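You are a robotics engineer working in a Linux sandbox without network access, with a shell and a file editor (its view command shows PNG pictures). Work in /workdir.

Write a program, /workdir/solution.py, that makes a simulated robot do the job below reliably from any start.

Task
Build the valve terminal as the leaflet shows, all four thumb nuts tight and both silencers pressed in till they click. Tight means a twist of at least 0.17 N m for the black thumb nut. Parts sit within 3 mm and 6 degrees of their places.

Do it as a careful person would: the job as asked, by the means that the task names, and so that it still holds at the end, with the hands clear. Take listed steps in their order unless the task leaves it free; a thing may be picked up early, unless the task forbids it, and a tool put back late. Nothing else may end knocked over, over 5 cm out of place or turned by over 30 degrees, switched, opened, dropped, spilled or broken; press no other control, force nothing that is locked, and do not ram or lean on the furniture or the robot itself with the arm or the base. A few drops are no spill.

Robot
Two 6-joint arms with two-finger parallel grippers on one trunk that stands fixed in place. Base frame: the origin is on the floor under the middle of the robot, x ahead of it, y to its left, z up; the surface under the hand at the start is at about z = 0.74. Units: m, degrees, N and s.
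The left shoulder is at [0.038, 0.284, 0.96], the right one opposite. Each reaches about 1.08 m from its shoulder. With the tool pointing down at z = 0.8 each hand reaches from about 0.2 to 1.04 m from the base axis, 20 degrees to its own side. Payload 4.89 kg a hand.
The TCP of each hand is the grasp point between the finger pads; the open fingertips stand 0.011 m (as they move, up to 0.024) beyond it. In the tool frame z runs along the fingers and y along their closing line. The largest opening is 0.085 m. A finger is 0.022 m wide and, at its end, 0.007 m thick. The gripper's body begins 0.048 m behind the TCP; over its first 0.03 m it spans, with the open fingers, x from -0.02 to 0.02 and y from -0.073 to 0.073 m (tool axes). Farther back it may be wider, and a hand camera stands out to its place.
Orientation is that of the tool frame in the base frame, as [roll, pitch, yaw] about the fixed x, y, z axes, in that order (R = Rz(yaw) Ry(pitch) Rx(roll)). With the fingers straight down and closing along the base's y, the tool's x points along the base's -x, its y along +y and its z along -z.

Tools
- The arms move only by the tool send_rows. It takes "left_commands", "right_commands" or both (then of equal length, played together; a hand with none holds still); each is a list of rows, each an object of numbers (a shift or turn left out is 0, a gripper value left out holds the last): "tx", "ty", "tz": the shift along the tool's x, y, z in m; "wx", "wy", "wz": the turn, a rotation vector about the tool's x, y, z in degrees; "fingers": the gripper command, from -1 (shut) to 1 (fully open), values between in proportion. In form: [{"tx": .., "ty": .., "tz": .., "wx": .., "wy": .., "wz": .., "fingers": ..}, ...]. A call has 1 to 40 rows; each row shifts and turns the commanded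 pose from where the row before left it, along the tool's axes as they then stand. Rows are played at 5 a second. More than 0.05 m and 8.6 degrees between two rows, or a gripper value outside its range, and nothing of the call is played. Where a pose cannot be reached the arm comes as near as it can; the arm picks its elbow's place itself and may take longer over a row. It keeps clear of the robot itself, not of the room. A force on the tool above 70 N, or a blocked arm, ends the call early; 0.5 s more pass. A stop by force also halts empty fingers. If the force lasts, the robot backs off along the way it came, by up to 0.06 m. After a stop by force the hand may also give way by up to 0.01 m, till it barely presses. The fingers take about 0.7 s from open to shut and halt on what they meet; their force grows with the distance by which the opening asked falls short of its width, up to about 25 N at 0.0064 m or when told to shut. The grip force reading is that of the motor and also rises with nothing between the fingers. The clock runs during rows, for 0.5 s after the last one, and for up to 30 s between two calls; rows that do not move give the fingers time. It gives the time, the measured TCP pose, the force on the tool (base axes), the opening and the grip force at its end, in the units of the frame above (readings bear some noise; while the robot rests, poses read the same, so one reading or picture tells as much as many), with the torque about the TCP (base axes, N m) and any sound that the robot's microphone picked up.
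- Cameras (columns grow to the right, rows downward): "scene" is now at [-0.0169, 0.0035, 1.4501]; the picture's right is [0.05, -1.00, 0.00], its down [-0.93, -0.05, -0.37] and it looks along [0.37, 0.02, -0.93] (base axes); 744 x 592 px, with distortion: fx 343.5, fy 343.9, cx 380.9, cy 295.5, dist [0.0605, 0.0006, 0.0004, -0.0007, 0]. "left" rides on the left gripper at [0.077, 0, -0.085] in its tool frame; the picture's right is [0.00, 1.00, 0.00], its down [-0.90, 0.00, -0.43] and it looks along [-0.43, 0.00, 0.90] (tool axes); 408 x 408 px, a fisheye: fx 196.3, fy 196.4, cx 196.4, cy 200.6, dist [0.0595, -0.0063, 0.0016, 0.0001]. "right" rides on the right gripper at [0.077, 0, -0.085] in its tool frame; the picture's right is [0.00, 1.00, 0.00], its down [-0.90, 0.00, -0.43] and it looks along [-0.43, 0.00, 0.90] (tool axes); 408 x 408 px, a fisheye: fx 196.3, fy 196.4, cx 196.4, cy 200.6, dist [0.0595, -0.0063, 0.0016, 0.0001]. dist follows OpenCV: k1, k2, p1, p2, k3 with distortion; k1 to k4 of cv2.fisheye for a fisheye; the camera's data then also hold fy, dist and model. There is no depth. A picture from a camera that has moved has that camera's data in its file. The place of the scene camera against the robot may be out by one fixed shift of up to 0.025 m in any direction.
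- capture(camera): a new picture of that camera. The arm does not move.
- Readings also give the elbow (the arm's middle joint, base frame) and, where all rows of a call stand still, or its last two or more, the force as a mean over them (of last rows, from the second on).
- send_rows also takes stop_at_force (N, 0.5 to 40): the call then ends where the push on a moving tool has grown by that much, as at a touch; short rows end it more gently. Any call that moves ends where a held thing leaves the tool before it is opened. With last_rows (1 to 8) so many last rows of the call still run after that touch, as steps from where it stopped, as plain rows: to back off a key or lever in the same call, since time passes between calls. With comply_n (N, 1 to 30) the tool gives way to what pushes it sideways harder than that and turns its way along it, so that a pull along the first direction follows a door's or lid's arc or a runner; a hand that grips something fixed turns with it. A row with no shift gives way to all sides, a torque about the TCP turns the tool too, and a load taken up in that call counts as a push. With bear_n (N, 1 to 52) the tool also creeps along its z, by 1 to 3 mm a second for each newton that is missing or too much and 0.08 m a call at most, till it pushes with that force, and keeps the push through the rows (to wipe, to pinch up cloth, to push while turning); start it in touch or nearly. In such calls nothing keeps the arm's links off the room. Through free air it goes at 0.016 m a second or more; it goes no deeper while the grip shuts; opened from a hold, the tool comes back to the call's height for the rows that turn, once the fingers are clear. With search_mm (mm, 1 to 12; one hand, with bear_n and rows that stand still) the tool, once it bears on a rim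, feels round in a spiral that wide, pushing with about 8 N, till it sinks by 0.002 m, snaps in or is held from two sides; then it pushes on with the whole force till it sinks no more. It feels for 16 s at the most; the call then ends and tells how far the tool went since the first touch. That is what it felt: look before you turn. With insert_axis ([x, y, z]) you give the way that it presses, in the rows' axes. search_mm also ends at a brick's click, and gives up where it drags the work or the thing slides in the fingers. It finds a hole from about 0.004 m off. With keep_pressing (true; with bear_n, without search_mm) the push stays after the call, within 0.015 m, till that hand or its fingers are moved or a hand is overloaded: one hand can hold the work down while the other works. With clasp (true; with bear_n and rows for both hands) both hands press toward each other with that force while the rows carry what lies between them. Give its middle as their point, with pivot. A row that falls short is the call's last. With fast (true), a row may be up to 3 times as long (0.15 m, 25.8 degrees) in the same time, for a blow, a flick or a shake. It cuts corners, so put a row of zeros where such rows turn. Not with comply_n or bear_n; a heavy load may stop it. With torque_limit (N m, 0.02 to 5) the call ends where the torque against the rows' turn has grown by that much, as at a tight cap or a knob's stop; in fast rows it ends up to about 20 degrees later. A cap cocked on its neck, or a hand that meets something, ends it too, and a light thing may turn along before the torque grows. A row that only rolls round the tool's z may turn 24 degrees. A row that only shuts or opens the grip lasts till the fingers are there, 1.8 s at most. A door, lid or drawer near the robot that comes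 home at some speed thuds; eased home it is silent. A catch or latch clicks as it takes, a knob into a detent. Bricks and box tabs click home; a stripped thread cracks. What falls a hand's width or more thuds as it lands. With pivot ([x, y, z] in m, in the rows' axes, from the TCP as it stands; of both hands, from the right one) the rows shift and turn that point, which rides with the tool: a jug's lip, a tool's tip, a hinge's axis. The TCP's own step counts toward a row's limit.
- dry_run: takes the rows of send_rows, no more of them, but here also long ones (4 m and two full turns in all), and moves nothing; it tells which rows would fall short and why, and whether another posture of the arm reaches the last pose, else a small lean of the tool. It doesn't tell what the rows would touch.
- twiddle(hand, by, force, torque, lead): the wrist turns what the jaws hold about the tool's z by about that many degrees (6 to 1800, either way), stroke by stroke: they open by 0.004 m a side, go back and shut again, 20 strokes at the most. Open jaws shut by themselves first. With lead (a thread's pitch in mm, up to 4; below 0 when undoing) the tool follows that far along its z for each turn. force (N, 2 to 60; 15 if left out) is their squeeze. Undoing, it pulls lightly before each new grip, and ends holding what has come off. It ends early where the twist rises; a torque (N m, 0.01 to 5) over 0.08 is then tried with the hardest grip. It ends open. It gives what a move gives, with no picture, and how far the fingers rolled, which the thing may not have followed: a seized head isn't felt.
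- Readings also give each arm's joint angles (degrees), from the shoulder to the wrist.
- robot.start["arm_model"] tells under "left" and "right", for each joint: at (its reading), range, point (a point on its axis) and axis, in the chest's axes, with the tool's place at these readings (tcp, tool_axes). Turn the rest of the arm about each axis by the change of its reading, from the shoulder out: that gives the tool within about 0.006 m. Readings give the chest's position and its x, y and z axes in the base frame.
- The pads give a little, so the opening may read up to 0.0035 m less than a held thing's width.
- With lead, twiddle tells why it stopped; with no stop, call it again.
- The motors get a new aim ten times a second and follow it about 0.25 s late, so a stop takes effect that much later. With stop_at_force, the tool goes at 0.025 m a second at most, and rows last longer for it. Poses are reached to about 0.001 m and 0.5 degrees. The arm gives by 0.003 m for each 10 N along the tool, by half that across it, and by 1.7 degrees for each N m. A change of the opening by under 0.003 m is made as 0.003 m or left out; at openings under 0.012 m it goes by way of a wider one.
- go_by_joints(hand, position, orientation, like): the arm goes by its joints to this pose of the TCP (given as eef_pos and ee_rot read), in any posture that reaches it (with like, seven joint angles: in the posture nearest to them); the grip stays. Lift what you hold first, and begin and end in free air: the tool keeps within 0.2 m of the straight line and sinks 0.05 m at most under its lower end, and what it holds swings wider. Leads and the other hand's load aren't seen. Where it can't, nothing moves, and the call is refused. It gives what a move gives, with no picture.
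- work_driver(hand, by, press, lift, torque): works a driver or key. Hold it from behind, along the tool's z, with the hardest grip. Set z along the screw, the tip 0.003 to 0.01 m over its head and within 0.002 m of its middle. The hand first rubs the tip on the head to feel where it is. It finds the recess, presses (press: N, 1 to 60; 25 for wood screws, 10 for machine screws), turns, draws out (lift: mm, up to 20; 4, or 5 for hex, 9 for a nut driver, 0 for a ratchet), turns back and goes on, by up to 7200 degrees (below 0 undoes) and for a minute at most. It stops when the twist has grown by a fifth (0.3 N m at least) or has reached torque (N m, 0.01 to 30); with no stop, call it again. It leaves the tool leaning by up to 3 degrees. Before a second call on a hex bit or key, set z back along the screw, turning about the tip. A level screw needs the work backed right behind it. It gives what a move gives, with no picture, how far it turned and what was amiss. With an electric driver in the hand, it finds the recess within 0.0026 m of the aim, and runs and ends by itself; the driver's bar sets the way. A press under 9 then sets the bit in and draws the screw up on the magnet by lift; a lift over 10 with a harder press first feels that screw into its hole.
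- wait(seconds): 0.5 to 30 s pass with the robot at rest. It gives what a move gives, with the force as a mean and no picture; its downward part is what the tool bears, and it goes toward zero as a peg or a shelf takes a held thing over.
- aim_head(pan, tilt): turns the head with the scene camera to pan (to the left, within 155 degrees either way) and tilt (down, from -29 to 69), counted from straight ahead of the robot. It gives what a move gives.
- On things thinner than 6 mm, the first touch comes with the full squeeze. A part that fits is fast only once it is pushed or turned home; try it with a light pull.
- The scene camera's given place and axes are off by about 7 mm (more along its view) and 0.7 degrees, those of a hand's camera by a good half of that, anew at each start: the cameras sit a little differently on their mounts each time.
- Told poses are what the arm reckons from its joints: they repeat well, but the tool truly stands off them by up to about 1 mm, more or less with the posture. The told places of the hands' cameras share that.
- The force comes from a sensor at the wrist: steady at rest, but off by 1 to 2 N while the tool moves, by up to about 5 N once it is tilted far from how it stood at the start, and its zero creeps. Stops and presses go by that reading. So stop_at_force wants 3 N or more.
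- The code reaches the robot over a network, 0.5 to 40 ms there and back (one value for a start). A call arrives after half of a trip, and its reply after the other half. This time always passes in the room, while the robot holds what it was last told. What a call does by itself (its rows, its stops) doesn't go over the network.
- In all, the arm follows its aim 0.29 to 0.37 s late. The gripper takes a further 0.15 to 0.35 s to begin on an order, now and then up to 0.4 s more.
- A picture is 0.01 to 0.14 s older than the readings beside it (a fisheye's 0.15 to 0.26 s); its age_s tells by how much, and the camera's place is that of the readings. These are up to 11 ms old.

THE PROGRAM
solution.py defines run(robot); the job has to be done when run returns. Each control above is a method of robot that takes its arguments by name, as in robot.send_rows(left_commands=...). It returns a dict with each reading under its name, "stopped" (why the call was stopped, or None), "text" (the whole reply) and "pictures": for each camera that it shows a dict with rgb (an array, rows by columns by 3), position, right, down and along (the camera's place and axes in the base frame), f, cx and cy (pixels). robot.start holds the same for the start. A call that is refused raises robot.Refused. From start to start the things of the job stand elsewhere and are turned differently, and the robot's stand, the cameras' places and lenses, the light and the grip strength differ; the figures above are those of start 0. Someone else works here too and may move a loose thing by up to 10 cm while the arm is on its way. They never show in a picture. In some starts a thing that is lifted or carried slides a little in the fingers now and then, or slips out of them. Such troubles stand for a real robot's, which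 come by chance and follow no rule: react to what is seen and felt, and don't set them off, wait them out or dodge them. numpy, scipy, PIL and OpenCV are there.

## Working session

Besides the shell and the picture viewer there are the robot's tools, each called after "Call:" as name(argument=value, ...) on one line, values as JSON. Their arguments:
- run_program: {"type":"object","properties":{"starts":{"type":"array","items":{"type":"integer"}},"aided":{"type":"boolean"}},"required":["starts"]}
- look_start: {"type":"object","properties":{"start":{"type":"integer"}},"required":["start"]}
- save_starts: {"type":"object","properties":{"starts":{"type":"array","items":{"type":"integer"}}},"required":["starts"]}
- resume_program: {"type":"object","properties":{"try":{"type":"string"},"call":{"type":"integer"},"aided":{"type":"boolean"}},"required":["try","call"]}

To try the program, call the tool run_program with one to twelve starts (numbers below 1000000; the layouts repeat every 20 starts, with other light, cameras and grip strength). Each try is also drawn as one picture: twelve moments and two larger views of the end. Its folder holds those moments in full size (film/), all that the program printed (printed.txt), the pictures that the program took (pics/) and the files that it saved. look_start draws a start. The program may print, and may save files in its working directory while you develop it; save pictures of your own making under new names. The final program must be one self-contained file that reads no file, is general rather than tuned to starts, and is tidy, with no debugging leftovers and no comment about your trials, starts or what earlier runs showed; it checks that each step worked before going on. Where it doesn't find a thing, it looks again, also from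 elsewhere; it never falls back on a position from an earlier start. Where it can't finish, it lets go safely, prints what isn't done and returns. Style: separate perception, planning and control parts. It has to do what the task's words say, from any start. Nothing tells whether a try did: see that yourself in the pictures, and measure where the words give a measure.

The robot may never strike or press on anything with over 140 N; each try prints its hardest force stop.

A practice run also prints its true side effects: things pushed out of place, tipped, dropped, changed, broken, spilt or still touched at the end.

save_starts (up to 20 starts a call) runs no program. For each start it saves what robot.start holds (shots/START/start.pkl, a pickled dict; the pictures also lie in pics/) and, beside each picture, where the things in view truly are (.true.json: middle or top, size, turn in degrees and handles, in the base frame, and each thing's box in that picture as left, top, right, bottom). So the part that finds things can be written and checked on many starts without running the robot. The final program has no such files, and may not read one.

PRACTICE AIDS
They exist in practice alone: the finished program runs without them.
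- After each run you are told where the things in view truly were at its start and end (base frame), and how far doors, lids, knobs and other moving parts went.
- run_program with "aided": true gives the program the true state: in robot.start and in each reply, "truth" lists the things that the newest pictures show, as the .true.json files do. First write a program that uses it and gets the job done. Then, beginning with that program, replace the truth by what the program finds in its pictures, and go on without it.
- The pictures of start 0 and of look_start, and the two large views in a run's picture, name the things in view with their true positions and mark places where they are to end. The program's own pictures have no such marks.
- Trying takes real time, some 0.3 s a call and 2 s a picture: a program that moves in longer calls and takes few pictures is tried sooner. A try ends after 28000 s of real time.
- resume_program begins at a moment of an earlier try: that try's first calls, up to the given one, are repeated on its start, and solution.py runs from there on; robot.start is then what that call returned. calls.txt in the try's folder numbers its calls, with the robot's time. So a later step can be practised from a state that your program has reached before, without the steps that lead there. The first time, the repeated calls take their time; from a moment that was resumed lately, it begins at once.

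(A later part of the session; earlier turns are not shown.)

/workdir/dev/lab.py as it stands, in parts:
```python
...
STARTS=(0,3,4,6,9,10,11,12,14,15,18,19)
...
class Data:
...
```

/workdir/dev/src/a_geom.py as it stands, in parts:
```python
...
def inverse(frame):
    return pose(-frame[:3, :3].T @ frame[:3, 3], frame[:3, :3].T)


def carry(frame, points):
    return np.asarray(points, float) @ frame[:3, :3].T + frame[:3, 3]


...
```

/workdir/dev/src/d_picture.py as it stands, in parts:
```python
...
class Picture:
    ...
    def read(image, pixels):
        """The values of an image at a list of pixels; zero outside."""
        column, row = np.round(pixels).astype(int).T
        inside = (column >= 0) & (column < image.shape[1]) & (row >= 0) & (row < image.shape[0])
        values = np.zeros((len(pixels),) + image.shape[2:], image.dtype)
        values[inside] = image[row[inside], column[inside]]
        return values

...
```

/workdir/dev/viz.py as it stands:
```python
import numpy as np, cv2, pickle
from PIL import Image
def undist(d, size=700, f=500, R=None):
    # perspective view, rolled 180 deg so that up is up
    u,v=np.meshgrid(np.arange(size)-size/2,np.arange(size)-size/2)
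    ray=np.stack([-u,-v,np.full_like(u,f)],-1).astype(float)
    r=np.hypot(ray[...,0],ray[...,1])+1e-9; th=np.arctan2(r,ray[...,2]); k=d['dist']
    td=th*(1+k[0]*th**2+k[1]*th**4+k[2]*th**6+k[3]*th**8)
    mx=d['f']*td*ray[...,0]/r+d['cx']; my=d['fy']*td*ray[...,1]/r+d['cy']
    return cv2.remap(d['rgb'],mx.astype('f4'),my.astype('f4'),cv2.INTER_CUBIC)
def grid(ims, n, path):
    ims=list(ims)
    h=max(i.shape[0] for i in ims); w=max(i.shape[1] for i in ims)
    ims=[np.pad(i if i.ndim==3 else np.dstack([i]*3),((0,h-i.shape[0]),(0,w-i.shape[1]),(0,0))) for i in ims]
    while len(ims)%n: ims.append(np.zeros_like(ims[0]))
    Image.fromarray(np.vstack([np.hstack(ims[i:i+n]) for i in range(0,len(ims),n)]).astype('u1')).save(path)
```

```bash
cd /workdir/dev; cat src/f_fixtures.py src/k_arm.py src/l_space.py; cat ex7.py lab.py u5.py u8.py u9.py fake.py
```

```text
def grid_of(shape, frame, xs, ys, yaws):
    return [Body(shape, frame @ pose((x, y, 0), spin(Z * yaw))) for x, y, yaw in itertools.product(xs, ys, yaws)]


SLIDE = np.array([0.02, 0.02, 0, 0, 0, 4])


def find_mat(picture):
    survey = Survey([picture])
    guesses = grid_of(MAT, pose(Z * MAT_TOP), np.arange(0.3, 1, 0.05), np.arange(-0.3, 0.31, 0.1), (-105, -90, -75))
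    mat = survey.place(guesses, SLIDE)
    return mat if survey.quality(mat, [picture]) > 0.2 else None


def find_leaflet(picture, mat):
    survey = Survey([picture])
    survey.confine(mat)
    behind = shifted(mat.pose, Z * (TABLE_HEIGHT - MAT_TOP))
    return survey.place(grid_of(LEAFLET, behind, np.arange(-0.3, 0.31, 0.05), np.arange(0.26, 0.48, 0.04), [0]), SLIDE)


def find_manifold(pictures, mat, leaflet):
    """Roughly where the manifold stands on the mat; it may be the other way round."""
    survey = Survey(pictures)
    survey.confine(mat)
    survey.explain(leaflet)
    guesses = grid_of(Shape(*MANIFOLD.hull[:2]), shifted(mat.pose, Z * (MANIFOLD_TOP - MAT_TOP)),
                      np.arange(-0.32, 0.33, 0.04), np.arange(-0.12, 0.13, 0.04), range(0, 180, 20))
    return Body(MANIFOLD, survey.place(guesses, SLIDE).pose)


def orient_manifold(manifold, pictures):
    """The manifold as close pictures show it, the right way round."""
    survey = Survey(pictures)
    guesses = [Body(MANIFOLD, manifold.pose @ turned(Z * yaw)) for yaw in (0, 180)]
    return survey.place(guesses, SLIDE, halvings=4)


def calibrate(manifold, pictures, others):
    """Correct a hand camera's mount from views of the manifold. Gives the share of edges that agree."""
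    camera, survey = pictures[0].camera, Survey(pictures)
    moved = lambda change, by: manifold.moved((*change[:2], 0) - by, Z * change[2])
    change = climb(lambda c: sum(survey.match(moved(c, p.pose[:3, :3] @ c[3:]), p) for p in pictures),
                   np.array([0.004, 0.004, 2, 0.004, 0.004, 0.004]), 2)
    manifold.pose, camera.mount = moved(change, 0 * Z).pose, camera.mount @ pose(change[3:])
    for reach in (6, 3):
        share = fit_edges(manifold, pictures, others, [0.01, 0.01, 2e-5, 0.1, 0.1, 3], reach=reach, calibrate=True)
    return share


class Arm:
    """Kinematics of one arm in its elbow-up posture."""

    def __init__(self, model, chest):
        points, axes = np.array(model["point"]) + chest, np.array(model["axis"])
        self.side = -axes[0][2]
        self.base = points[0]
        self.range = np.delete(np.array(model["range"]), 2, axis=0)
        across = axes[1]
        in_plane = lambda v: np.linalg.norm(np.cross(v, across))
        self.upper = in_plane(points[3] - points[1])
        self.fore = in_plane(points[4] - points[3])
        tcp, along = np.array(model["tcp"]) + chest, np.array(model["tool_axes"])[2]
        self.tool = (tcp - points[5]) @ along
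        wrist = tcp - self.tool * along
        self.link = (wrist - points[5]) @ axes[5] * self.side
        self.offset = (wrist - self.base) @ across

    def allows(self, joints):
        """Whether the joints keep clear of their ends, and the elbow is neither straight nor folded."""
        return np.all((joints > self.range[:, 0] + 5) & (joints < self.range[:, 1] - 5)) and 14 < joints[2] < 152

    def solve(self, tool):
        """Joint angles and the chain of joint centres for a tool pose; None if out of reach."""
        along = tool[:3, 2]
        wrist = tool[:3, 3] - self.tool * along
        reach = wrist - self.base
        radius = np.hypot(*reach[:2])
        if radius < abs(self.offset) + 0.02:
            return None
        pan = np.arctan2(reach[1], reach[0]) - np.arcsin(self.offset / radius)
        out, across = np.array([np.cos(pan), np.sin(pan), 0]), np.array([-np.sin(pan), np.cos(pan), 0])
        link = unit(np.cross(along, across))
        target = reach - self.link * link
        r, h = target @ out, target[2]
        bend = (r * r + h * h - self.upper ** 2 - self.fore ** 2) / (2 * self.upper * self.fore)
        if abs(bend) > 1:
            return None
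        elbow = np.arccos(bend)
        lift = np.arctan2(r, h) - np.arctan2(self.fore * np.sin(elbow), self.upper + self.fore * bend)
        pitch = np.arctan2(-link[2], link @ out)
        roll = np.arctan2(tool[:3, 1] @ link, -tool[:3, 0] @ link)
        joints = np.degrees([-self.side * pan, lift, elbow, lift + elbow - pitch,
                             np.arccos(-self.side * (along @ across)), -self.side * roll])
        shoulder = self.base + self.offset * across
        knee = self.upper * (np.sin(lift) * out + np.cos(lift) * Z)
        chain = np.array([shoulder, shoulder + knee, self.base + knee,
                          self.base + r * out + h * Z, self.base + target, wrist])
        return joints, chain

def glide(arm, start, goal, step=0.04, turn=8.0):
    """Poses in small steps from start to goal, rolling the way that the last joint allows."""
    def coordinates(tool):
        lean = swing(-Z, tool[:3, 2])
        yaw = heading((spin(-lean) @ tool[:3, :3] @ FINGERS_DOWN)[:, 0])
        solution = arm.solve(tool)
        if solution:
            rolled = arm.side * (solution[0][5] - solution[0][0])
            yaw = rolled + wrap(yaw - rolled)
        return np.r_[tool[:3, 3], lean, yaw]

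    first = coordinates(start)
    change = coordinates(goal) - first
    count = int(np.ceil(max(np.linalg.norm(change[:3]) / step, np.linalg.norm(change[3:]) / turn, 0.5)))
    return [pose(c[:3], spin(c[3:6]) @ spin(Z * c[6]) @ FINGERS_DOWN)
            for c in first + change * np.arange(1, count + 1)[:, None] / count]


def raised(tool, height):
    """The pose moved up to that height, if it is lower."""
    return shifted(tool, Z * max(0, height - tool[2, 3]))


class Space:
    """Where a hand can go among the obstacles, with its opening and with its load (in the tool frame)."""

    ARM_RADIUS = 0.06
    TRAVEL_ROOM = 0.02

    def __init__(self, arm, obstacles, width, load=None):
        self.arm, self.obstacles, self.load = arm, obstacles, load
        self.hand = hand_shape(round(width / MM))

    def room(self, tool, limit=0.01):
        """The smallest gap to an obstacle, at most limit; negative also where the arm does not reach."""
        solution = self.arm.solve(tool)
        if not solution or not self.arm.allows(solution[0]):
            return -1.0
        chain = solution[1][2:]
        links = np.vstack([np.linspace(a, b, 5) for a, b in zip(chain, chain[1:])])
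        moving = [Body(self.hand, tool)] + ([Body(self.load.shape, tool @ self.load.pose)] if self.load else [])
        for obstacle in self.obstacles:
            near = obstacle.shape.distance(carry(inverse(obstacle.pose), links), limit + self.ARM_RADIUS)
            limit = min(limit, near - self.ARM_RADIUS, *(body.distance(obstacle, limit) for body in moving))
            if limit < -0.005:
                break
        return limit

    def passes(self, start, goal, room):
        """Whether the straight way keeps that much room, and the roll goes without a jump."""
        poses = [start] + glide(self.arm, start, goal, step=0.02)
        if any(self.room(tool, room + MM) < room for tool in poses[1:]):
            return False
        rolls = [solution[0][5] for solution in map(self.arm.solve, poses) if solution]
        return np.all(abs(np.diff(rolls)) < 90)

    def route(self, start, goal):
        """The corners of a way up, across and down from start to goal; None if there is none."""
        leaving, arriving = (np.clip(self.room(end), 0, 0.01) - 0.003 for end in (start, goal))
        far = np.linalg.norm(goal[:2, 3] - start[:2, 3]) > 0.2
        lowest = max(min(start[2, 3], goal[2, 3]), TABLE_HEIGHT + 0.15 * far)
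        for height in lowest + np.array([0, 0.02, 0.045, 0.08, 0.13, 0.2, 0.28]):
            up, over = raised(start, height), raised(goal, height)
            if not (self.passes(start, up, leaving) and self.passes(over, goal, arriving)):
                continue
            midway = glide(self.arm, up, over)
            midway = midway[len(midway) // 2]
            outward = unit((midway[:3, 3] - self.arm.base) * (1, 1, 0))
            for detour in (0, -0.08, 0.1, -0.16, 0.2):
                across = [up, shifted(midway, outward * detour), over] if detour else [up, over]
                if all(self.passes(a, b, self.TRAVEL_ROOM) for a, b in zip(across, across[1:])):
                    return across + [goal]
        return None

    def viewpoints(self, start, target, distance, merit):
        """Free tool poses whose camera has the target in clear view, the best first.

        merit rates a tool pose and the direction from the target to the camera."""
        options = []
        for yaw, lean, aside, farther in itertools.product(
                range(0, 360, 30), (0, 14, -14, 28, -28, -42), (0, 0.5, -0.5), (1, 1.25, 1.6)):
            tool = pointing_down((0, 0, 0), yaw, lean)
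            sight = (tool @ CAMERA_MOUNT)[:3, :3] @ unit(np.array([aside, -0.42, 1]))
            tool[:3, 3] = target - sight * distance * farther - carry(tool, CAMERA_MOUNT[:3, 3])
            effort = gap(start, tool)[1] / 600 + abs(lean) / 200 + (farther - 1)
            options.append((effort - merit(tool, -sight), tool))
        for _, tool in sorted(options, key=lambda option: option[0]):
            if self.room(tool, 0.03) > self.TRAVEL_ROOM + 0.003:
                yield tool



import pickle, time
def rows_of(a,poses):
    rows=[]
    for T in poses:
        d=inverse(a)@T; a=T; rows.append(dict(zip(('tx','ty','tz','wx','wy','wz'),map(float,np.r_[d[:3,3],spin_of(d[:3,:3])]))))
    return rows
def run(robot):
    np.set_printoptions(precision=4,suppress=True,linewidth=200)
    now=dict(robot.start); shots=[]; t0=time.time()
    arms={h:Arm(now['arm_model'][h],np.array(now['chest position'])) for h in HANDS}
    tool=lambda h: pose(now[h+'_eef_pos'],Rotation.from_euler('xyz',now[h+'_ee_rot'],degrees=True).as_matrix())
    def path(h,corners,*k):
        a=tool(h); poses=[]
        for c in corners:
            b=poses[-1] if poses else a
            if gap(b,c)[0]>1e-4 or gap(b,c)[1]>0.1: poses+=glide(arms[h],b,c,*k)+[c]
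        return rows_of(a,poses+[corners[-1]])
    def vet(h,corners):
        r=robot.dry_run(**{h+'_commands':path(h,corners,0.1,25)[:40]})
        if 'every row' not in r['text']: print('vet',h,np.round(corners[-1][:3,3],2),r['text'][:170].replace('\n',' '))
        return 'every row' in r['text']
    def play(h,corners,fingers=None):
        rows=path(h,corners)
        if fingers is not None: rows[0]['fingers']=2*fingers/0.085-1
        for i in range(0,len(rows),40):
            r=robot.send_rows(**{h+'_commands':rows[i:i+40]}); now.update(r)
            if r['stopped']: print('STOP',r['stopped'])
        e=gap(tool(h),corners[-1])
        if e[0]>0.001: now.update(robot.wait(seconds=0.5)); e=gap(tool(h),corners[-1])
        if e[0]>0.002 or e[1]>1: print('off',h,np.round(e,4))
    def snap(cam,tag):
        r=robot.capture(camera=cam); d=dict(r['pictures'][cam]); d.update(tag=tag,cam=cam,truth=r.get('truth'),read={k:v for k,v in now.items() if k not in('pictures','truth','arm_model')})
        shots.append(d); return d
    park={h:pointing_down((0.38,0.36*s,1.42)) for h,s in zip(HANDS,(1,-1))}
    for h in HANDS: play(h,[raised(tool(h),1.15),park[h]])
    now.update(robot.aim_head(pan=0,tilt=55))
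    snap('scene','scene'); T=robot.start['truth']; get=lambda n:[t for t in T if t['name']==n]
    frame=lambda t,z: pose((*t['centre'][:2],z),spin(Z*t['yaw']))
    M=frame(get('valve manifold')[0],0.79); B=frame(get('valve terminal board')[0],0.752)
    lf=get('valve terminal leaflet')
    L=frame(lf[0],0.74) if lf else shifted(B,np.array([0.29,0,-0.012]))
    parts=[t for t in T if 'terminal' not in t['name'] and 'manifold' not in t['name'] and any(k in t['name'] for k in('valve','coil','plate','nut','silencer')) and 'mini' not in t['name']]
    obst=[Body(TABLE,shifted(B,-Z*0.012)),Body(MAT,B),Body(MANIFOLD,M),Body(LEAFLET,L)]+([] if lf else [Body(LEAFLET,shifted(L,Y*d)) for d in (-0.13,0.13)])+[Body(Shape(box(*[(-500*s,500*s) for s in t['size'][:2]],(0,1000*(t['foot_top_z'][1]-0.74)))),frame(t,0.74)) for t in parts]
    obst+=[Body(Shape(cylinder(0,0,85,(0,400))),pose((0.06,y,0.7))) for y in (0.42,-0.42)]
    def visit(h,target,dist,merit,tag,w=0.085):
        sp=Space(arms[h],obst,w)
        for V in itertools.islice(sp.viewpoints(tool(h),target,dist,merit),10):
            r=sp.route(tool(h),V)
            if r and vet(h,r): play(h,r,w); snap(h,tag); return V
        print('no view',h,tag)
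    for h,s in zip(HANDS,(1,-1)):
        a=arms[h]; c=carry(M,(-0.026,0,0))
        for yaw in (-100,-10,80):
            visit(h,c,0.17,lambda V,d: d[2]-gap(V,pointing_down((0,0,0),yaw*a.side))[1]/60,'man')
        visit(h,c,0.2,lambda V,d: -angle_between(d,unit(np.array([-0.6,0,1])))/30,'man')
        if h=='left': visit(h,carry(L,(0,-0.03,0.13)),0.3,lambda V,d: -angle_between(d,unit(np.array([-1,0,0.6])))/30,'leaf')
        for u,v in ((0,-0.1),(0.21,-0.1),(0.42,-0.1),(0.42,0.12),(0.21,0.12),(0,0.12))[(h=='right'):6-(h=='right')]:
            visit(h,carry(B,(-s*u,v,0)),0.27,lambda V,d: -angle_between(d,Z)/30-gap(V,pointing_down((0,0,0)))[1]/100,'sweep')
        for i,t in enumerate(parts):
            p=np.array(t['centre']); r=np.linalg.norm((p-a.base)[:2]); own=p[1]*s>0
            near=np.linalg.norm((p-arms['left' if p[1]>0 else 'right'].base)[:2])<0.3
            if own==near: continue
            seen=[]
            for k in range(2):
                V=visit(h,p,0.17,lambda V,d: (min(50,min(angle_between(d,e) for e in seen))/40 if seen else 0)-abs(angle_between(d,Z)-25)/40,f'look {i}')
                if V is not None: seen.append(unit(carry(V,CAMERA_MOUNT[:3,3])-p))
            sp=Space(a,obst,0.046); yaws=sorted((t['yaw']+90,t['yaw']-90),key=lambda y:gap(tool(h),pointing_down(p,y))[1])
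            for V in (pointing_down((*p[:2],t['foot_top_z'][1]+0.05),y) for y in yaws):
                r=sp.room(V,0.03)>0.02 and sp.route(tool(h),V)
                if r and vet(h,r): play(h,r,0.046); snap(h,f'hover {i}'); break
        play(h,Space(a,obst,0.085).route(tool(h),park[h]))
    pickle.dump(dict(shots=shots,parts=parts,truth=T,start={k:v for k,v in robot.start.items() if k!='pictures'}),open('data.pkl','wb')); print('real',time.time()-t0,'cpu',time.process_time(),'t',now['t'])
import os,glob,pickle,time,sys
for m in sorted(glob.glob('/workdir/dev/src/*.py')):
    exec(compile(open(m).read(),m,'exec'))
from viz import grid
np.set_printoptions(precision=3,suppress=True,linewidth=200)
STARTS=(0,3,4,6,9,10,11,12,14,15,18,19)
def tool_of(r,h): return pose(r[h+'_eef_pos'],Rotation.from_euler('xyz',r[h+'_ee_rot'],degrees=True).as_matrix())
def ortho(R):
    u,_,v=np.linalg.svd(R); return u@v
class Data:
    def __init__(s,n):
        s.n=n; s.D=pickle.load(open(glob.glob(f'/workdir/runs/01[23]_start{n}/data.pkl')[0],'rb')); s.S=s.D['shots']; s.cams={}
        for x in s.S: 
            if x['cam'] not in s.cams: s.cams[x['cam']]=Camera(x,np.eye(4) if x['cam']=='scene' else CAMERA_MOUNT)
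        T=s.D['truth']; get=lambda n:([t for t in T if t['name']==n]+[None])[0]
        fr=lambda t,z: t and pose((*t['centre'][:2],z),spin(Z*t['yaw']))
        s.M=fr(get('valve manifold'),0.79); s.B=fr(get('valve terminal board'),0.752); s.L=fr(get('valve terminal leaflet'),0.74); s.parts=s.D['parts']
        f=f'/workdir/tmp/cal{n}.pkl'
        if os.path.exists(f):
            c=pickle.load(open(f,'rb')); s.Mfit=c['M']; s.B=c.get('B',s.B); s.L=c.get('L',s.L)
            for h in HANDS: s.cams[h].mount=c[h]
            for h,t in c.get('teal',{}).items(): s.cams[h].teal=t
    def pic(s,x):
        h=x['cam']
        if h=='scene': return Picture(x['rgb'],s.cams[h],pose(x['position'],ortho(np.stack([x['right'],x['down'],x['along']],1))))
        return Picture(x['rgb'],s.cams[h],tool_of(x['read'],h),hand_shape(round(x['read'][h+'_width']*1000)))
    def pics(s,tag,h=None): return [s.pic(x) for x in s.S if x['tag']==tag and h in(None,x['cam'])]
def show(p,bodies,centre=None,half=160,k=2,others=(),gam=0.7,mask=True):
    c=np.round(p.project(bodies[0].middle if centre is None else centre)).astype(int)-half
    im=p.rgb.clip(0,255).copy()
    if mask: im[~p.clear]=im[~p.clear]*0.7+np.array([50,0,50])
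    im=cv2.warpAffine(im,np.array([[k,0,-c[0]*k],[0,k,-c[1]*k]],float),(int(2*half*k),)*2,flags=cv2.INTER_CUBIC).clip(0,255)
    im=(255*(im/255)**gam).astype('u1')
    for b in bodies:
        for q in np.round((p.project(visible_edges(b,p,others)[0])-c)*k).astype(int): cv2.circle(im,tuple(map(int,q)),0,(255,255,0),-1)
    return im[::-1,::-1]
def shape_of(name):
    return valve_shape(name.split()[0]) if 'valve' in name else PLATE if 'plate' in name else COIL if 'coil' in name else NUT if 'nut' in name else SILENCER
def true_body(t):
    sh=shape_of(t['name']); R=spin(Z*t['yaw']); return Body(sh,pose(np.array(t['centre'])-R@sh.middle,R))
exec(open('lab.py').read())
def kind_of(name): return [k for k in KINDS.values() if k.name.split()[-1] in name and ('valve' not in name or k.name==name)][0]
def report(found,T,only=None):
    left=list(found); out=[]
    for t in T:
        if only is not None and np.linalg.norm(np.array(t['centre'])-only)>0.005: continue
        k=kind_of(t['name']); c=[f for f in left if f.kind is k and np.linalg.norm(f.middle-t['centre'])<0.03]
        if not c: out.append(f"MISS {t['name']} {t['centre']} tilt {t['tilt']}"); continue
        f=c[0]; left.remove(f); e=(f.middle-t['centre'])*1e3; tilt=angle_between(f.pose[:3,2],Z)
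        ye=wrap(Rotation.from_matrix(f.pose[:3,:3]).as_euler('xyz',degrees=True)[2]-t['yaw']) if not k.round and t['tilt']<60 else 0
        bad=np.linalg.norm(e)>3 or abs(tilt-t['tilt'])>5 or abs(ye)>4
        ST.append((k.name,*e,tilt-t['tilt'],ye,f.quality))
        if bad or f.quality<0.5 or VERB: out.append(f"{'BAD' if bad else 'ok '} {t['name'][-12:]} e {np.round(e,1)} tilt {tilt:.0f}/{t['tilt']} yaw {ye:.1f} q {f.quality:.2f}")
    for f in left:
        if only is None or not any(np.linalg.norm(f.middle-t['centre'])<0.03 and kind_of(t['name']) is f.kind for t in T): out.append(f'EXTRA {f.kind.name} {f.middle} q {f.quality:.2f}')
    return out
ST=[]; VERB=False
def setup(d,P):
    mat=Body(MAT,d.B); man=Body(MANIFOLD,d.Mfit); s=Survey(P); s.confine(mat); s.explain(mat,3); s.explain(man,3)
    if d.L is not None: s.explain(Body(LEAFLET,d.L),4)
    return s,Terrain(mat,[man]),[man]
if __name__=='__main__' and sys.argv[0]=='u5.py':
  for n in map(int,sys.argv[1:]):
    d=Data(n); P=d.pics('sweep'); t=time.time()
    found=find_parts(*setup(d,P))
    print(n,len(found),round(time.time()-t),*report(found,d.parts),sep='\n   ')
    pickle.dump([(f.kind.name,f.pose) for f in found],open(f'../tmp/found{n}.pkl','wb'))
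exec(open('u5.py').read())
for a in sys.argv[1:]:
    n=int(a.split(':')[0]); d=Data(n); t0=time.time(); print(n); VERB=':' in a
    for i,t in enumerate(d.parts):
        if VERB and i!=int(a.split(':')[1]): continue
        X_=[x for x in d.S if x['tag']==f'look {i}']
        if len(X_)<2: continue
        T=[q for q in X_[1]['truth'] if q['name'] in [z['name'] for z in d.parts]]
        if t['centre'] not in [q['centre'] for q in T]: print('  moved',i); continue
        P=[d.pic(x) for x in X_]; s,ter,oth=setup(d,P); k=kind_of(t['name']); c=np.array(t['centre'])
        for nm,po in pickle.load(open(f'../tmp/found{n}.pkl','rb')):
            b=Part(KINDS[nm].shape,po,KINDS[nm])
            if np.linalg.norm(b.middle-c)>0.025: s.explain(b); oth.append(b)
        f=best_pose(s,ter,likely_poses(s,ter,k,c+np.array([.003,-.003,0]),P),P,oth)
        for l in report([f],T,c): print('  ',i,l)
        if VERB: grid([show(p,[f],half=70,k=4,mask=False) for p in P],2,'../tmp/a.png')
    print('   time',round(time.time()-t0))
import collections
for k in KINDS:
    v=np.array([r[1:] for r in ST if r[0]==k])
    if len(v) and not VERB: print(k.ljust(13),len(v),'med',np.median(v,0),'mad',np.median(abs(v-np.median(v,0)),0))
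exec(open('u5.py').read())
def err(a,T):
    if T is None: return '-'
    e=inverse(T)@a.pose; return '(%.1f %.1f %.1f)'%(*(e[:2,3]*1e3),spin_of(e[:3,:3])[2])
for n in map(int,sys.argv[1:]):
    f=f'../tmp/cal{n}.pkl'; old=pickle.load(open(f,'rb')); os.remove(f); d=Data(n); t=time.time()
    p=d.pics('scene')[0]; mat=find_mat(p); lf=find_leaflet(p,mat); man=find_manifold([p],mat,lf)
    print(n,'scene',err(mat,d.B),err(lf,d.L),err(man,d.M),round(time.time()-t,1),end=' | '); out={}
    for h in HANDS:
        P=d.pics('man',h)
        if h=='left': man=orient_manifold(man,P[:1]); print(err(man,d.M),end=' ')
        sh=calibrate(man,P,[]); print(round(sh,2),err(man,d.M),(inverse(old[h])@d.cams[h].mount)[:3,3].round(4)*1e3,end=' '); out[h]=d.cams[h].mount
    P=d.pics('sweep'); s=Survey(P); mat=s.adjust(mat,SLIDE/2,4); s.confine(mat); s.explain(man); lf=s.adjust(lf,SLIDE/2,3)
    print('|',err(mat,d.B),err(lf,d.L),round(time.time()-t,1)); out.update(M=man.pose,B=mat.pose,L=lf.pose); pickle.dump(out,open(f,'wb'))
# kinematic stand-in for quick checks of planning code
import pickle,json,numpy as np,sys,os
from scipy.spatial.transform import Rotation as R
class Fake:
    class Refused(Exception): pass
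    def __init__(s,n):
        s.start=pickle.load(open(f'/workdir/shots/{n}/start.pkl','rb')); T=json.load(open(f'/workdir/shots/{n}/pics/000_scene.true.json'))
        s.T=T if isinstance(T,list) else T.get('things',T); s.now={k:v for k,v in s.start.items() if k!='pictures'}; s.now['stopped']=None; s.n=0; s.start['truth']=s.T
    def send_rows(s,**a):
        for h in('left','right'):
            for r in a.get(h+'_commands',[]):
                t=np.array([r.get(k,0) for k in('tx','ty','tz')]); w=np.array([r.get(k,0) for k in('wx','wy','wz')]); assert np.linalg.norm(t)<=0.05 and np.linalg.norm(w)<=8.6,(t,w)
                Q=R.from_euler('xyz',s.now[h+'_ee_rot'],degrees=True); s.now[h+'_eef_pos']=s.now[h+'_eef_pos']+Q.apply(t); s.now[h+'_ee_rot']=(Q*R.from_rotvec(w,degrees=True)).as_euler('xyz',degrees=True); s.now['t']+=0.2
        s.now['t']+=0.5; return dict(s.now)
    def aim_head(s,**a): return dict(s.now)
    def dry_run(s,**a): return {}
    def capture(s,camera): s.n+=1; return dict(pictures={camera:{}},truth=s.T)
if __name__=='__main__':
    sys.path.insert(0,'/workdir'); os.chdir('/workdir/tmp'); import solution
    for n in map(int,sys.argv[1:]): f=Fake(n); solution.run(f); print(n,'pictures',f.n)
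```

```bash
cd /workdir/dev; export OMP_NUM_THREADS=1 OPENBLAS_NUM_THREADS=1; (timeout 560 python u5.py 0 3 6 10 12 15 > ../tmp/o1.txt 2>&1 &) ; timeout 560 python u5.py 4 9 11 14 18 19 > ../tmp/o2.txt 2>&1; sleep 15; cat ../tmp/o1.txt ../tmp/o2.txt
```

```text
0
   13
   47
   ok  ck thumb nut e [ 0.  -1.1 -1.4] tilt 0/0 yaw 0.0 q 0.49
3
   13
   26
   ok  ck thumb nut e [-0.5  1.2 -0.2] tilt 55/55 yaw 0.0 q 0.36
6
   13
   38
   ok  ck thumb nut e [-0.6 -0.4 -0.1] tilt 56/55 yaw 0.0 q 0.41
10
   13
   34
   ok  ite silencer e [-0.7  0.4  1.2] tilt 0/0 yaw 0.0 q 0.44
12
   11
   26
   ok  ck thumb nut e [0.7 0.2 0.6] tilt 0/0 yaw 0.0 q 0.43
   MISS black thumb nut [0.259, -0.387, 0.759] tilt 0
   MISS black thumb nut [0.24, -0.17, 0.759] tilt 0
15
   13
   33
4
   13
   45
   ok  ck thumb nut e [-1.2 -0.8 -2. ] tilt 0/0 yaw 0.0 q 0.47
   ok  ck thumb nut e [ 0.   0.7 -1.2] tilt 0/0 yaw 0.0 q 0.50
9
   13
   33
11
   13
   32
   BAD ck thumb nut e [-1.9  0.6 -1.7] tilt 27/90 yaw 0.0 q 0.53
14
   13
   29
18
   13
   33
   ok  ck thumb nut e [-0.6 -0.1 -1.7] tilt 56/54 yaw 0.0 q 0.43
19
   13
   30
   BAD blue valve e [-1.9  2.2 -2.5] tilt 0/0 yaw 1.0 q 0.70
   BAD olenoid coil e [-2.7 -1.5  2.7] tilt 0/0 yaw -0.4 q 0.68
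   BAD olenoid coil e [-2.3 -2.9  2.3] tilt 0/0 yaw 0.2 q 0.62
   ok  ck thumb nut e [-0.2  0.9 -0.3] tilt 0/0 yaw 0.0 q 0.42
   ok  ck thumb nut e [-0.3  0.5 -0.5] tilt 0/0 yaw 0.0 q 0.46
```

```bash
cd /workdir/dev; export OMP_NUM_THREADS=1 OPENBLAS_NUM_THREADS=1; (timeout 560 python u8.py 0 3 6 10 12 15 > ../tmp/o1.txt 2>&1 &) ; timeout 560 python u8.py 4 9 11 14 18 19 > ../tmp/o2.txt 2>&1; sleep 15; cat ../tmp/o1.txt ../tmp/o2.txt
```

```text
0
  moved 6
   time 21
3
   time 26
6
   time 20
10
  moved 0
   time 18
12
  moved 4
   time 18
15
   time 25
blue valve    5 med [-0.337  0.522 -0.498  0.006  0.     0.832] mad [0.181 0.269 0.233 0.002 0.061 0.033]
green valve   6 med [ 0.299  0.302  0.313  0.005 -0.028  0.877] mad [0.344 0.348 0.2   0.003 0.079 0.013]
orange valve  5 med [-0.133  0.013  0.534  0.009 -0.432  0.827] mad [0.529 0.189 0.32  0.003 0.22  0.021]
red plate     5 med [ 0.095  0.02   0.356  0.007 -0.401  0.871] mad [0.337 0.245 0.367 0.001 0.081 0.016]
coil          18 med [ 0.095  0.112 -0.247  0.003 -0.098  0.795] mad [0.28  0.247 0.247 0.001 0.26  0.036]
thumb nut     21 med [-0.052  0.205  0.241  0.001  0.     0.726] mad [0.22  0.311 0.23  0.    0.    0.072]
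silencer      12 med [0.006 0.133 0.532 0.002 0.    0.869] mad [0.269 0.16  0.154 0.001 0.    0.059]
4
   9 ok  ck thumb nut e [-0.2  0.4  0.6] tilt 0/0 yaw 0.0 q 0.45
   time 25
9
   time 26
11
   8 BAD ck thumb nut e [ 0.2 -0.6 -1.7] tilt 31/90 yaw 0.0 q 0.66
   time 31
14
   time 18
18
   time 26
19
   time 25
blue valve    6 med [-0.164  0.391  0.034  0.007  0.117  0.876] mad [0.281 0.114 0.337 0.002 0.217 0.018]
green valve   6 med [ 0.665  0.431  0.287  0.008 -0.472  0.884] mad [0.296 0.229 0.113 0.002 0.07  0.019]
orange valve  6 med [-0.263  0.335  0.268  0.004  0.135  0.805] mad [0.592 0.114 0.285 0.006 0.633 0.027]
red plate     6 med [-0.078  0.162  0.259  0.008 -0.233  0.889] mad [0.137 0.222 0.444 0.004 0.278 0.007]
coil          18 med [-0.103  0.457  0.075  0.004  0.16   0.785] mad [0.254 0.382 0.348 0.002 0.262 0.074]
thumb nut     24 med [-0.208  0.169  0.145  0.001  0.     0.759] mad [0.248 0.514 0.711 0.    0.    0.061]
silencer      12 med [0.067 0.101 0.456 0.003 0.    0.93 ] mad [0.277 0.298 0.485 0.001 0.    0.018]
```

```bash
cd /workdir/dev; export OMP_NUM_THREADS=1; python u8.py 11:8 | sort -k14 -n | tail -40; python - <<'E'
exec(open('lab.py').read())
d=Data(11); print(d.parts[8]); print(carry(inverse(d.B),d.parts[8]['centre']))
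for n in STARTS:
    d=Data(n)
    for i,t in enumerate(d.parts):
        if t['tilt']>3: print(n,i,t['name'],t['tilt'],t['centre'],carry(inverse(d.B),t['centre'])*1e3)
E
```

```text
   8 BAD ck thumb nut e [ 0.2 -0.6 -1.7] tilt 31/90 yaw 0.0 q 0.66
   time 3
11
       thumb nut tilt 21 rate 0.93 agree 0.27 gap 0.6 mark -0.13 merit 1.05
       thumb nut tilt 53 rate 0.93 agree 0.27 gap 2.3 mark -0.07 merit 1.05
       thumb nut tilt 129 rate 0.93 agree 0.25 gap 2.3 mark 0.00 merit 1.06
       thumb nut tilt 119 rate 0.96 agree 0.24 gap 0.5 mark 0.00 merit 1.11
       thumb nut tilt 180 rate 0.94 agree 0.28 gap 0.2 mark -0.15 merit 1.11
       thumb nut tilt 34 rate 0.92 agree 0.28 gap 0.9 mark -0.04 merit 1.11
       thumb nut tilt 167 rate 0.96 agree 0.35 gap 1.3 mark -0.14 merit 1.12
       thumb nut tilt 129 rate 0.93 agree 0.29 gap 2.3 mark 0.09 merit 1.15
       thumb nut tilt 30 rate 0.95 agree 0.33 gap 1.2 mark -0.12 merit 1.15
       thumb nut tilt 88 rate 0.93 agree 0.38 gap 2.8 mark -0.03 merit 1.17
       thumb nut tilt 130 rate 0.93 agree 0.32 gap 2.7 mark 0.12 merit 1.18
       thumb nut tilt 126 rate 0.93 agree 0.34 gap 2.7 mark 0.12 merit 1.20
       thumb nut tilt 44 rate 0.97 agree 0.30 gap 2.1 mark 0.07 merit 1.21
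       thumb nut tilt 50 rate 0.95 agree 0.30 gap 1.7 mark 0.05 merit 1.21
       thumb nut tilt 60 rate 1.01 agree 0.33 gap 0.8 mark -0.06 merit 1.24
       thumb nut tilt 90 rate 0.96 agree 0.40 gap 2.0 mark -0.03 merit 1.24
       thumb nut tilt 96 rate 0.96 agree 0.38 gap 0.0 mark -0.03 merit 1.24
       thumb nut tilt 88 rate 0.95 agree 0.42 gap 1.6 mark -0.02 merit 1.27
       thumb nut tilt 29 rate 0.93 agree 0.34 gap 1.3 mark 0.11 merit 1.28
       thumb nut tilt 25 rate 0.94 agree 0.31 gap 1.3 mark 0.17 merit 1.29
       thumb nut tilt 88 rate 0.95 agree 0.44 gap 1.6 mark -0.02 merit 1.29
       thumb nut tilt 111 rate 0.95 agree 0.45 gap 0.3 mark -0.02 merit 1.30
       thumb nut tilt 117 rate 0.99 agree 0.34 gap 0.8 mark 0.11 merit 1.30
       thumb nut tilt 28 rate 0.93 agree 0.37 gap 1.2 mark 0.11 merit 1.30
       thumb nut tilt 28 rate 0.93 agree 0.37 gap 1.4 mark 0.10 merit 1.30
       thumb nut tilt 0 rate 0.95 agree 0.32 gap 0.4 mark 0.07 merit 1.33
       thumb nut tilt 23 rate 0.97 agree 0.40 gap 0.8 mark 0.04 merit 1.33
       thumb nut tilt 24 rate 0.97 agree 0.40 gap 0.8 mark 0.04 merit 1.34
       thumb nut tilt 26 rate 0.96 agree 0.37 gap 1.5 mark 0.16 merit 1.36
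       thumb nut tilt 17 rate 0.97 agree 0.43 gap 1.6 mark 0.06 merit 1.38
       thumb nut tilt 24 rate 0.96 agree 0.39 gap 1.3 mark 0.17 merit 1.39
       thumb nut tilt 31 rate 0.96 agree 0.39 gap 1.5 mark 0.18 merit 1.39
{'name': 'black thumb nut', 'centre': [0.756, -0.254, 0.752], 'size': [0.025, 0.025, 0.015], 'yaw': -90.0, 'tilt': 90, 'foot_top_z': [0.734, 0.77]}
[0.359 0.172 0.   ]
0 0 blue valve 90 [0.351, 0.46, 0.753] [-430.625  -31.5      1.   ]
0 4 orange valve 12 [0.518, 0.449, 0.77] [-419.625  135.5     18.   ]
3 7 black thumb nut 55 [0.451, -0.33, 0.752] [410.803 -81.229   0.   ]
4 1 solenoid coil 90 [0.482, 0.503, 0.754] [-422.375  -50.5      2.   ]
4 3 solenoid coil 90 [0.723, 0.241, 0.754] [-160.375  190.5      2.   ]
4 7 black thumb nut 32 [0.703, 0.064, 0.75] [ 16.625 170.5    -2.   ]
6 0 blue valve 90 [0.632, 0.339, 0.753] [-305.992  202.803    1.   ]
6 3 solenoid coil 23 [0.364, 0.451, 0.76] [-420.326  -64.209    8.   ]
6 10 black thumb nut 55 [0.603, -0.1, 0.752] [132.738 169.973   0.   ]
6 12 white silencer 90 [0.413, -0.407, 0.749] [438.069 -22.699  -3.   ]
9 5 solenoid coil 90 [0.572, 0.465, 0.754] [-434.375  139.5      2.   ]
9 6 red blanking plate 12 [0.605, -0.238, 0.758] [268.625 172.5     6.   ]
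9 9 black thumb nut 27 [0.392, -0.382, 0.75] [412.625 -40.5    -2.   ]
11 8 black thumb nut 90 [0.756, -0.254, 0.752] [358.506 172.1     0.   ]
12 2 green valve 14 [0.558, 0.11, 0.77] [-125.    179.25   18.  ]
12 5 solenoid coil 90 [0.575, 0.206, 0.754] [-221.    196.25    2.  ]
12 11 white silencer 90 [0.584, -0.041, 0.749] [ 26.   205.25  -3.  ]
14 0 blue valve 90 [0.581, 0.41, 0.753] [-446.039  117.112    1.   ]
15 4 orange valve 90 [0.392, 0.467, 0.759] [-436.375    9.5      7.   ]
15 5 solenoid coil 23 [0.564, 0.224, 0.76] [-193.375  181.5      8.   ]
15 9 black thumb nut 28 [0.434, -0.382, 0.75] [412.625  51.5    -2.   ]
18 4 orange valve 11 [0.367, 0.402, 0.77] [-421.856  -66.421   18.   ]
18 7 black thumb nut 54 [0.603, -0.098, 0.752] [ 77.628 170.67    0.   ]
18 11 white silencer 90 [0.625, -0.019, 0.749] [ -1.42  192.497  -3.   ]
```

View /workdir/tmp/a.png

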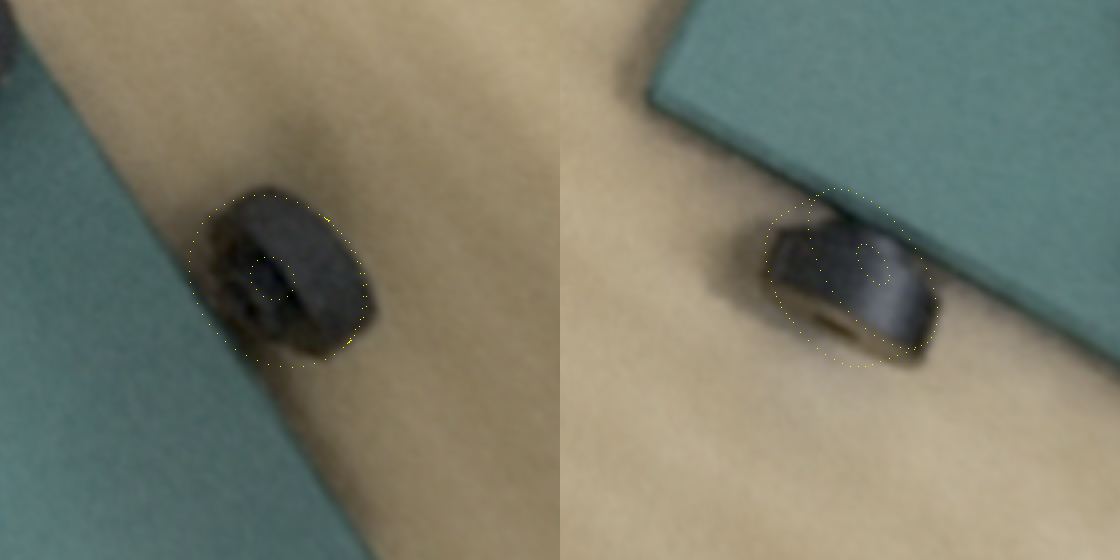

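```bash
cd /workdir/dev; cat ctl0.py ex4.py ex5.py ex6.py | cut -c1-260; ls ../runs; cat ../runs/011*/printed.txt | cut -c1-200 | head -60
```

```text
import pickle, time
class Rig:
    def __init__(s, robot):
        s.robot=robot; s.now=dict(robot.start); s.shots=[]
        s.hands={h:Hand(s,h) for h in HANDS}
    def call(s,name,**a):
        r=getattr(s.robot,name)(**a); s.now.update(r); return r
    def snap(s,cam,tag=''):
        r=s.robot.capture(camera=cam); d=dict(r['pictures'][cam]); d.update(tag=tag,cam=cam,truth=r.get('truth'),read={k:v for k,v in s.now.items() if k not in('pictures','truth','arm_model')})
        s.shots.append(d); return d
    def save(s): pickle.dump(s.shots,open('shots.pkl','wb'))
class Hand:
    def __init__(s,rig,name):
        s.rig,s.name=rig,name; s.arm=Arm(rig.robot.start['arm_model'][name],np.array(rig.now['chest position'])); s.aim=s.tool
    def read(s,k): return s.rig.now[s.name+'_'+k]
    @property
    def tool(s): return pose(s.read('eef_pos'),Rotation.from_euler('xyz',s.read('ee_rot'),degrees=True).as_matrix())
    def path(s,a,b,step=0.045,turn=8.0):
        def split(T):
            sw=swing(-Z,T[:3,2]); y=heading((spin(sw).T@T[:3,:3]@FINGERS_DOWN)[:,0]); j=s.arm.solve(T)
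            if j is not None:
                ref=s.arm.side*(j[0][5]-j[0][0]); y=ref+wrap(y-ref)
            return np.r_[T[:3,3],sw,y]
        u,v=split(a),split(b); d=v-u
        n=max(1,int(np.ceil(max(np.linalg.norm(d[:3])/step,np.linalg.norm(d[3:])/turn))))
        return [pose(w[:3],spin(w[3:6])@spin(Z*w[6])@FINGERS_DOWN) for w in u+d*np.arange(1,n+1)[:,None]/n]
    def play(s,poses,fingers=None,**o):
        rows=[]; a=s.aim
        for T in poses:
            d=inverse(a)@T; a=T; rows.append(dict(zip(('tx','ty','tz','wx','wy','wz'),map(float,np.r_[d[:3,3],spin_of(d[:3,:3])]))))
        if fingers is not None: rows[0]['fingers']=float(fingers)
        for i in range(0,len(rows),40):
            r=s.rig.call('send_rows',**{s.name+'_commands':rows[i:i+40]},**o)
            if r['stopped']: break
        s.aim=s.tool if r['stopped'] or 'bear_n' in o else a
        return r
    def move(s,T,rest=2,step=0.045,**o):
        return s.play(s.path(s.aim,T,step)+[T]*rest,**o)
    def grip(s,w,rest=1):
        return s.play([s.aim]*rest,fingers=-1 if w<=0 else min(1,2*w/0.085-1))
    def show(s,tag,ref=None):
        T=s.tool; ref=s.aim if ref is None else ref; n=s.rig.now
        print(tag,'t',n['t'],'p',np.round(T[:3,3],4),'e',np.round((T[:3,3]-ref[:3,3])*1e3,1),np.round(spin_of(T[:3,:3]@ref[:3,:3].T),1),'F',s.read('force'),'M',s.read('torque'),'w',s.read('width'),s.read('grasp_force'),[l[:220] for l in n['text'].split('\n') i
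    def look(s,target,dist,yaw=0,lean=0,tag=''):
        T=pointing_down((0,0,0),yaw,lean); T[:3,3]=np.array(target)-carry(T,np.array([0.077,0,-0.085])+np.array([-0.431,0,0.902])*dist)
        r=s.move(T)
        if r['stopped'] or gap(s.tool,T)[0]>0.002: s.show('look short',T)
        return s.rig.snap(s.name,tag)
def run(robot):
    np.set_printoptions(precision=4,suppress=True,linewidth=200)
    g=Rig(robot); L,R=g.hands['left'],g.hands['right']
    T=robot.start['truth']; get=lambda n:[t for t in T if t['name']==n]
    M=np.array(get('valve manifold')[0]['centre']); M[2]=0.79
    R.move(pointing_down((0.40,-0.55,1.3)))
    h=L; calibrate(g,h,M,-90)
    v=get('blue valve')[0]
    P=pose(np.array(v['centre'])-Z*0.022,Rz(v['yaw']))
    G0=pointing_down((0,0,0.034),90); G=fetch(g,h,m_valve,P,G0,0.026)
    G[0,3]=0; G[:3,:3]=G0[:3,:3]; print('G',G[:3,3])
    S=h.M@pose((-0.104,0,0))
    h.move(shifted(S@G,Z*0.13),rest=0)
    for dx,dy in ((0,0),(0.5,0),(1,0),(1.5,0),(2,0),(-0.5,0),(-1,0),(-1.5,0),(0,1),(0,2),(0,-1),(0,-2)):
        A=S@pose((dx*MM,dy*MM,0.075))@G
        h.move(shifted(A,Z*0.004)); h.aim=h.tool; h.move(A)
        if dx==0 and dy==0: g.snap(h.name,'over')
        h.show(f'-- {dx} {dy}',S@pose((0,0,0.071))@G)
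        h.move(shifted(A,-Z*0.014),step=0.002,rest=0,stop_at_force=4); h.show('  down',S@pose((0,0,0.071))@G)
        h.move(shifted(h.aim,Z*(A[2,3]+0.003-h.aim[2,3])),rest=0)
    g.snap(h.name,'over')
    g.save()
def run(robot):
    np.set_printoptions(precision=4,suppress=True,linewidth=200)
    g=Rig(robot); L,R=g.hands['left'],g.hands['right']
    T=robot.start['truth']; get=lambda n:[t for t in T if t['name']==n]
    M=np.array(get('valve manifold')[0]['centre']); M[2]=0.79
    R.move(pointing_down((0.40,-0.55,1.3)))
    h=L; calibrate(g,h,M,-90)
    def over(S,G,up):
        A=shifted(S@G,Z*up)
        h.move(shifted(A,Z*(0.96-A[2,3])),rest=0); h.move(shifted(A,Z*0.004)); h.aim=h.tool; h.move(A); g.snap(h.name,'over'); h.show('over',S@G)
    def tr(n):
        d=g.snap(h.name,'after'); print('   truth',[(t['centre'],t['yaw'],t['tilt'],t['foot_top_z']) for t in d['truth'] if t['name']==n])
    v=get('blue valve')[0]
    P=pose(np.array(v['centre'])-Z*0.022,Rz(v['yaw']))
    G0=pointing_down((0,0,0.034),90); G=fetch(g,h,m_valve,P,G0,0.026)
    G[0,3]=0; G[:3,:3]=G0[:3,:3]
    S=h.M@pose((-0.104,0,0)); over(S,G,0.075)
    h.move(shifted(S@G,-Z*0.003),step=0.005,rest=0,stop_at_force=5); h.show('  down',S@G)
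    h.grip(0.036); h.show('open',S@G); h.move(shifted(h.aim,Z*0.09)); tr('blue valve')
    v=get('solenoid coil')[1]
    P=pose(np.array(v['centre'])-Z*0.015+Rz(v['yaw'])@[0,-0.007,0],Rz(v['yaw']))
    G0=pointing_down((0,0,0.034),90); G=fetch(g,h,m_coil,P,G0,0.028)
    G[0,3]=0; G[:3,:3]=G0[:3,:3]
    S=h.M@pose((-0.104,0.024,0.030)); over(S,G,0.045)
    h.move(shifted(S@G,-Z*0.003),step=0.005,rest=0,stop_at_force=5); h.show('  down',S@G)
    h.grip(0.038); h.show('open',S@G); h.move(shifted(h.aim,Z*0.09)); tr('solenoid coil')
    v=get('black thumb nut')[3]
    P=pose(np.array(v['centre'])-Z*0.007,Rz(-90))
    G0=pointing_down((0,0,0.028),90); G=fetch(g,h,m_nut,P,G0,0.025)
    G[0,3]=0; G[:3,:3]=G0[:3,:3]; print(G[:3,3])
    S=h.M@pose((-0.104,0.024,0.060)); over(S,G,0.016)
    h.move(shifted(S@G,-Z*0.003),step=0.002,rest=0,stop_at_force=4); h.show('  down',S@G); tr('black thumb nut')
    print(g.now['text'])
    for k in range(6):
        r=g.call('twiddle',hand='left',by=360 if k<2 else 900,lead=1.0,torque=0.25,force=15); h.aim=h.tool; h.show('twiddle',S@G); print(h.read('joint angles')); tr('black thumb nut')
        if 'twist' in r['text'] : break
    h.move(shifted(h.aim,Z*0.09)); tr('black thumb nut')
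    v=get('white silencer')[0]
    P=pose(np.array(v['centre'])-Z*0.027,Rz(-90))
    G0=pointing_down((0,0,0.056),90); G=fetch(g,h,m_sil,P,G0,0.018)
    G[0,3]=0; G[:3,:3]=G0[:3,:3]; print(G[:3,3])
    S=h.M@pose((0.109,-0.025,0.002)); over(S,G,0.022)
    h.move(shifted(S@G,-Z*0.003),step=0.002,rest=0,stop_at_force=4); h.show('  down',S@G); tr('white silencer')
    for f in (10,18,26):
        h.play([h.aim]*5,bear_n=f); h.show(f'bear {f}',S@G); tr('white silencer')
    h.grip(0.03); h.move(shifted(h.aim,Z*0.09)); tr('white silencer')
    g.save()
def run(robot):
    np.set_printoptions(precision=4,suppress=True,linewidth=200)
    now=dict(robot.start)
    def send(rows,tag,**o):
        r=robot.send_rows(left_commands=rows,**o); now.update(r)
        extra=[l[:200] for l in r['text'].split('\n') if not l.startswith(('left','right','chest','head','t:'))]
        print(tag,'t',r['t'],r['left_eef_pos'],r['left_ee_rot'],'j7',r['left_joint angles'][6],'F',r['left_force'],'M',r['left_torque'],'w',r['left_width'],r['left_grasp_force'],extra)
        return r
    def tr():
        d=robot.capture(camera='left'); print('    truth',[(t['centre'],t['yaw'],t['tilt'],t['foot_top_z']) for t in d['truth'] if t['name']=='valve manifold' or t['name']=='black thumb nut' and t['centre'][2]>0.8])
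    f=lambda w:2*w/0.085-1
    def roll(a,step=24,tz=0):
        n=int(np.ceil(abs(a)/step)); return [dict(wz=a/n,tz=tz/n) for _ in range(n)]
    print(now['left_joint angles'], 'arm_model' in now)
    send([dict(fingers=f(0.033))],'open'); send(roll(-120),'back'); tr()
    for k in range(10):
        send([dict(fingers=f(0.0215))],'shut')
        r=send(roll(288,tz=0.0008),'turn',torque_limit=0.1)
        if r['stopped']: break
        send([dict(fingers=f(0.033))]+roll(-288),'open+back')
        if k in (0,3): tr()
    send([{},{},{}],'rest'); tr()
    send([dict(fingers=f(0.033))]+roll(-(144-now['left_joint angles'][6])),'open+back')
    send([dict(fingers=-1)],'shut')
    for k in range(14):
        send(roll(3 if k<8 else 10,3)+[{},{}],'creep')
        if k in(7,13): tr()
    send([dict(fingers=f(0.033))],'open'); send([dict(tz=-0.04)]*2+[{},{}],'up'); tr()
002_start6
003_start5
004_start6
005_start5
006_start5
007_start5
008_start5
009_start0
009_start10
009_start11
009_start12
009_start14
009_start15
009_start18
009_start19
009_start3
009_start4
009_start6
009_start9
010_start9
011_start12
012_start6
012_start9
013_start0
013_start10
013_start11
013_start12
013_start14
013_start15
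013_start18
013_start19
013_start3
013_start4
[-13.6, -10.0, 0.0, 53.7, 43.8, 90.0, -13.7]
[-13.8, -10.2, 0.0, 54.0, 43.8, 90.0, -13.8]
real 68.3444607257843
```

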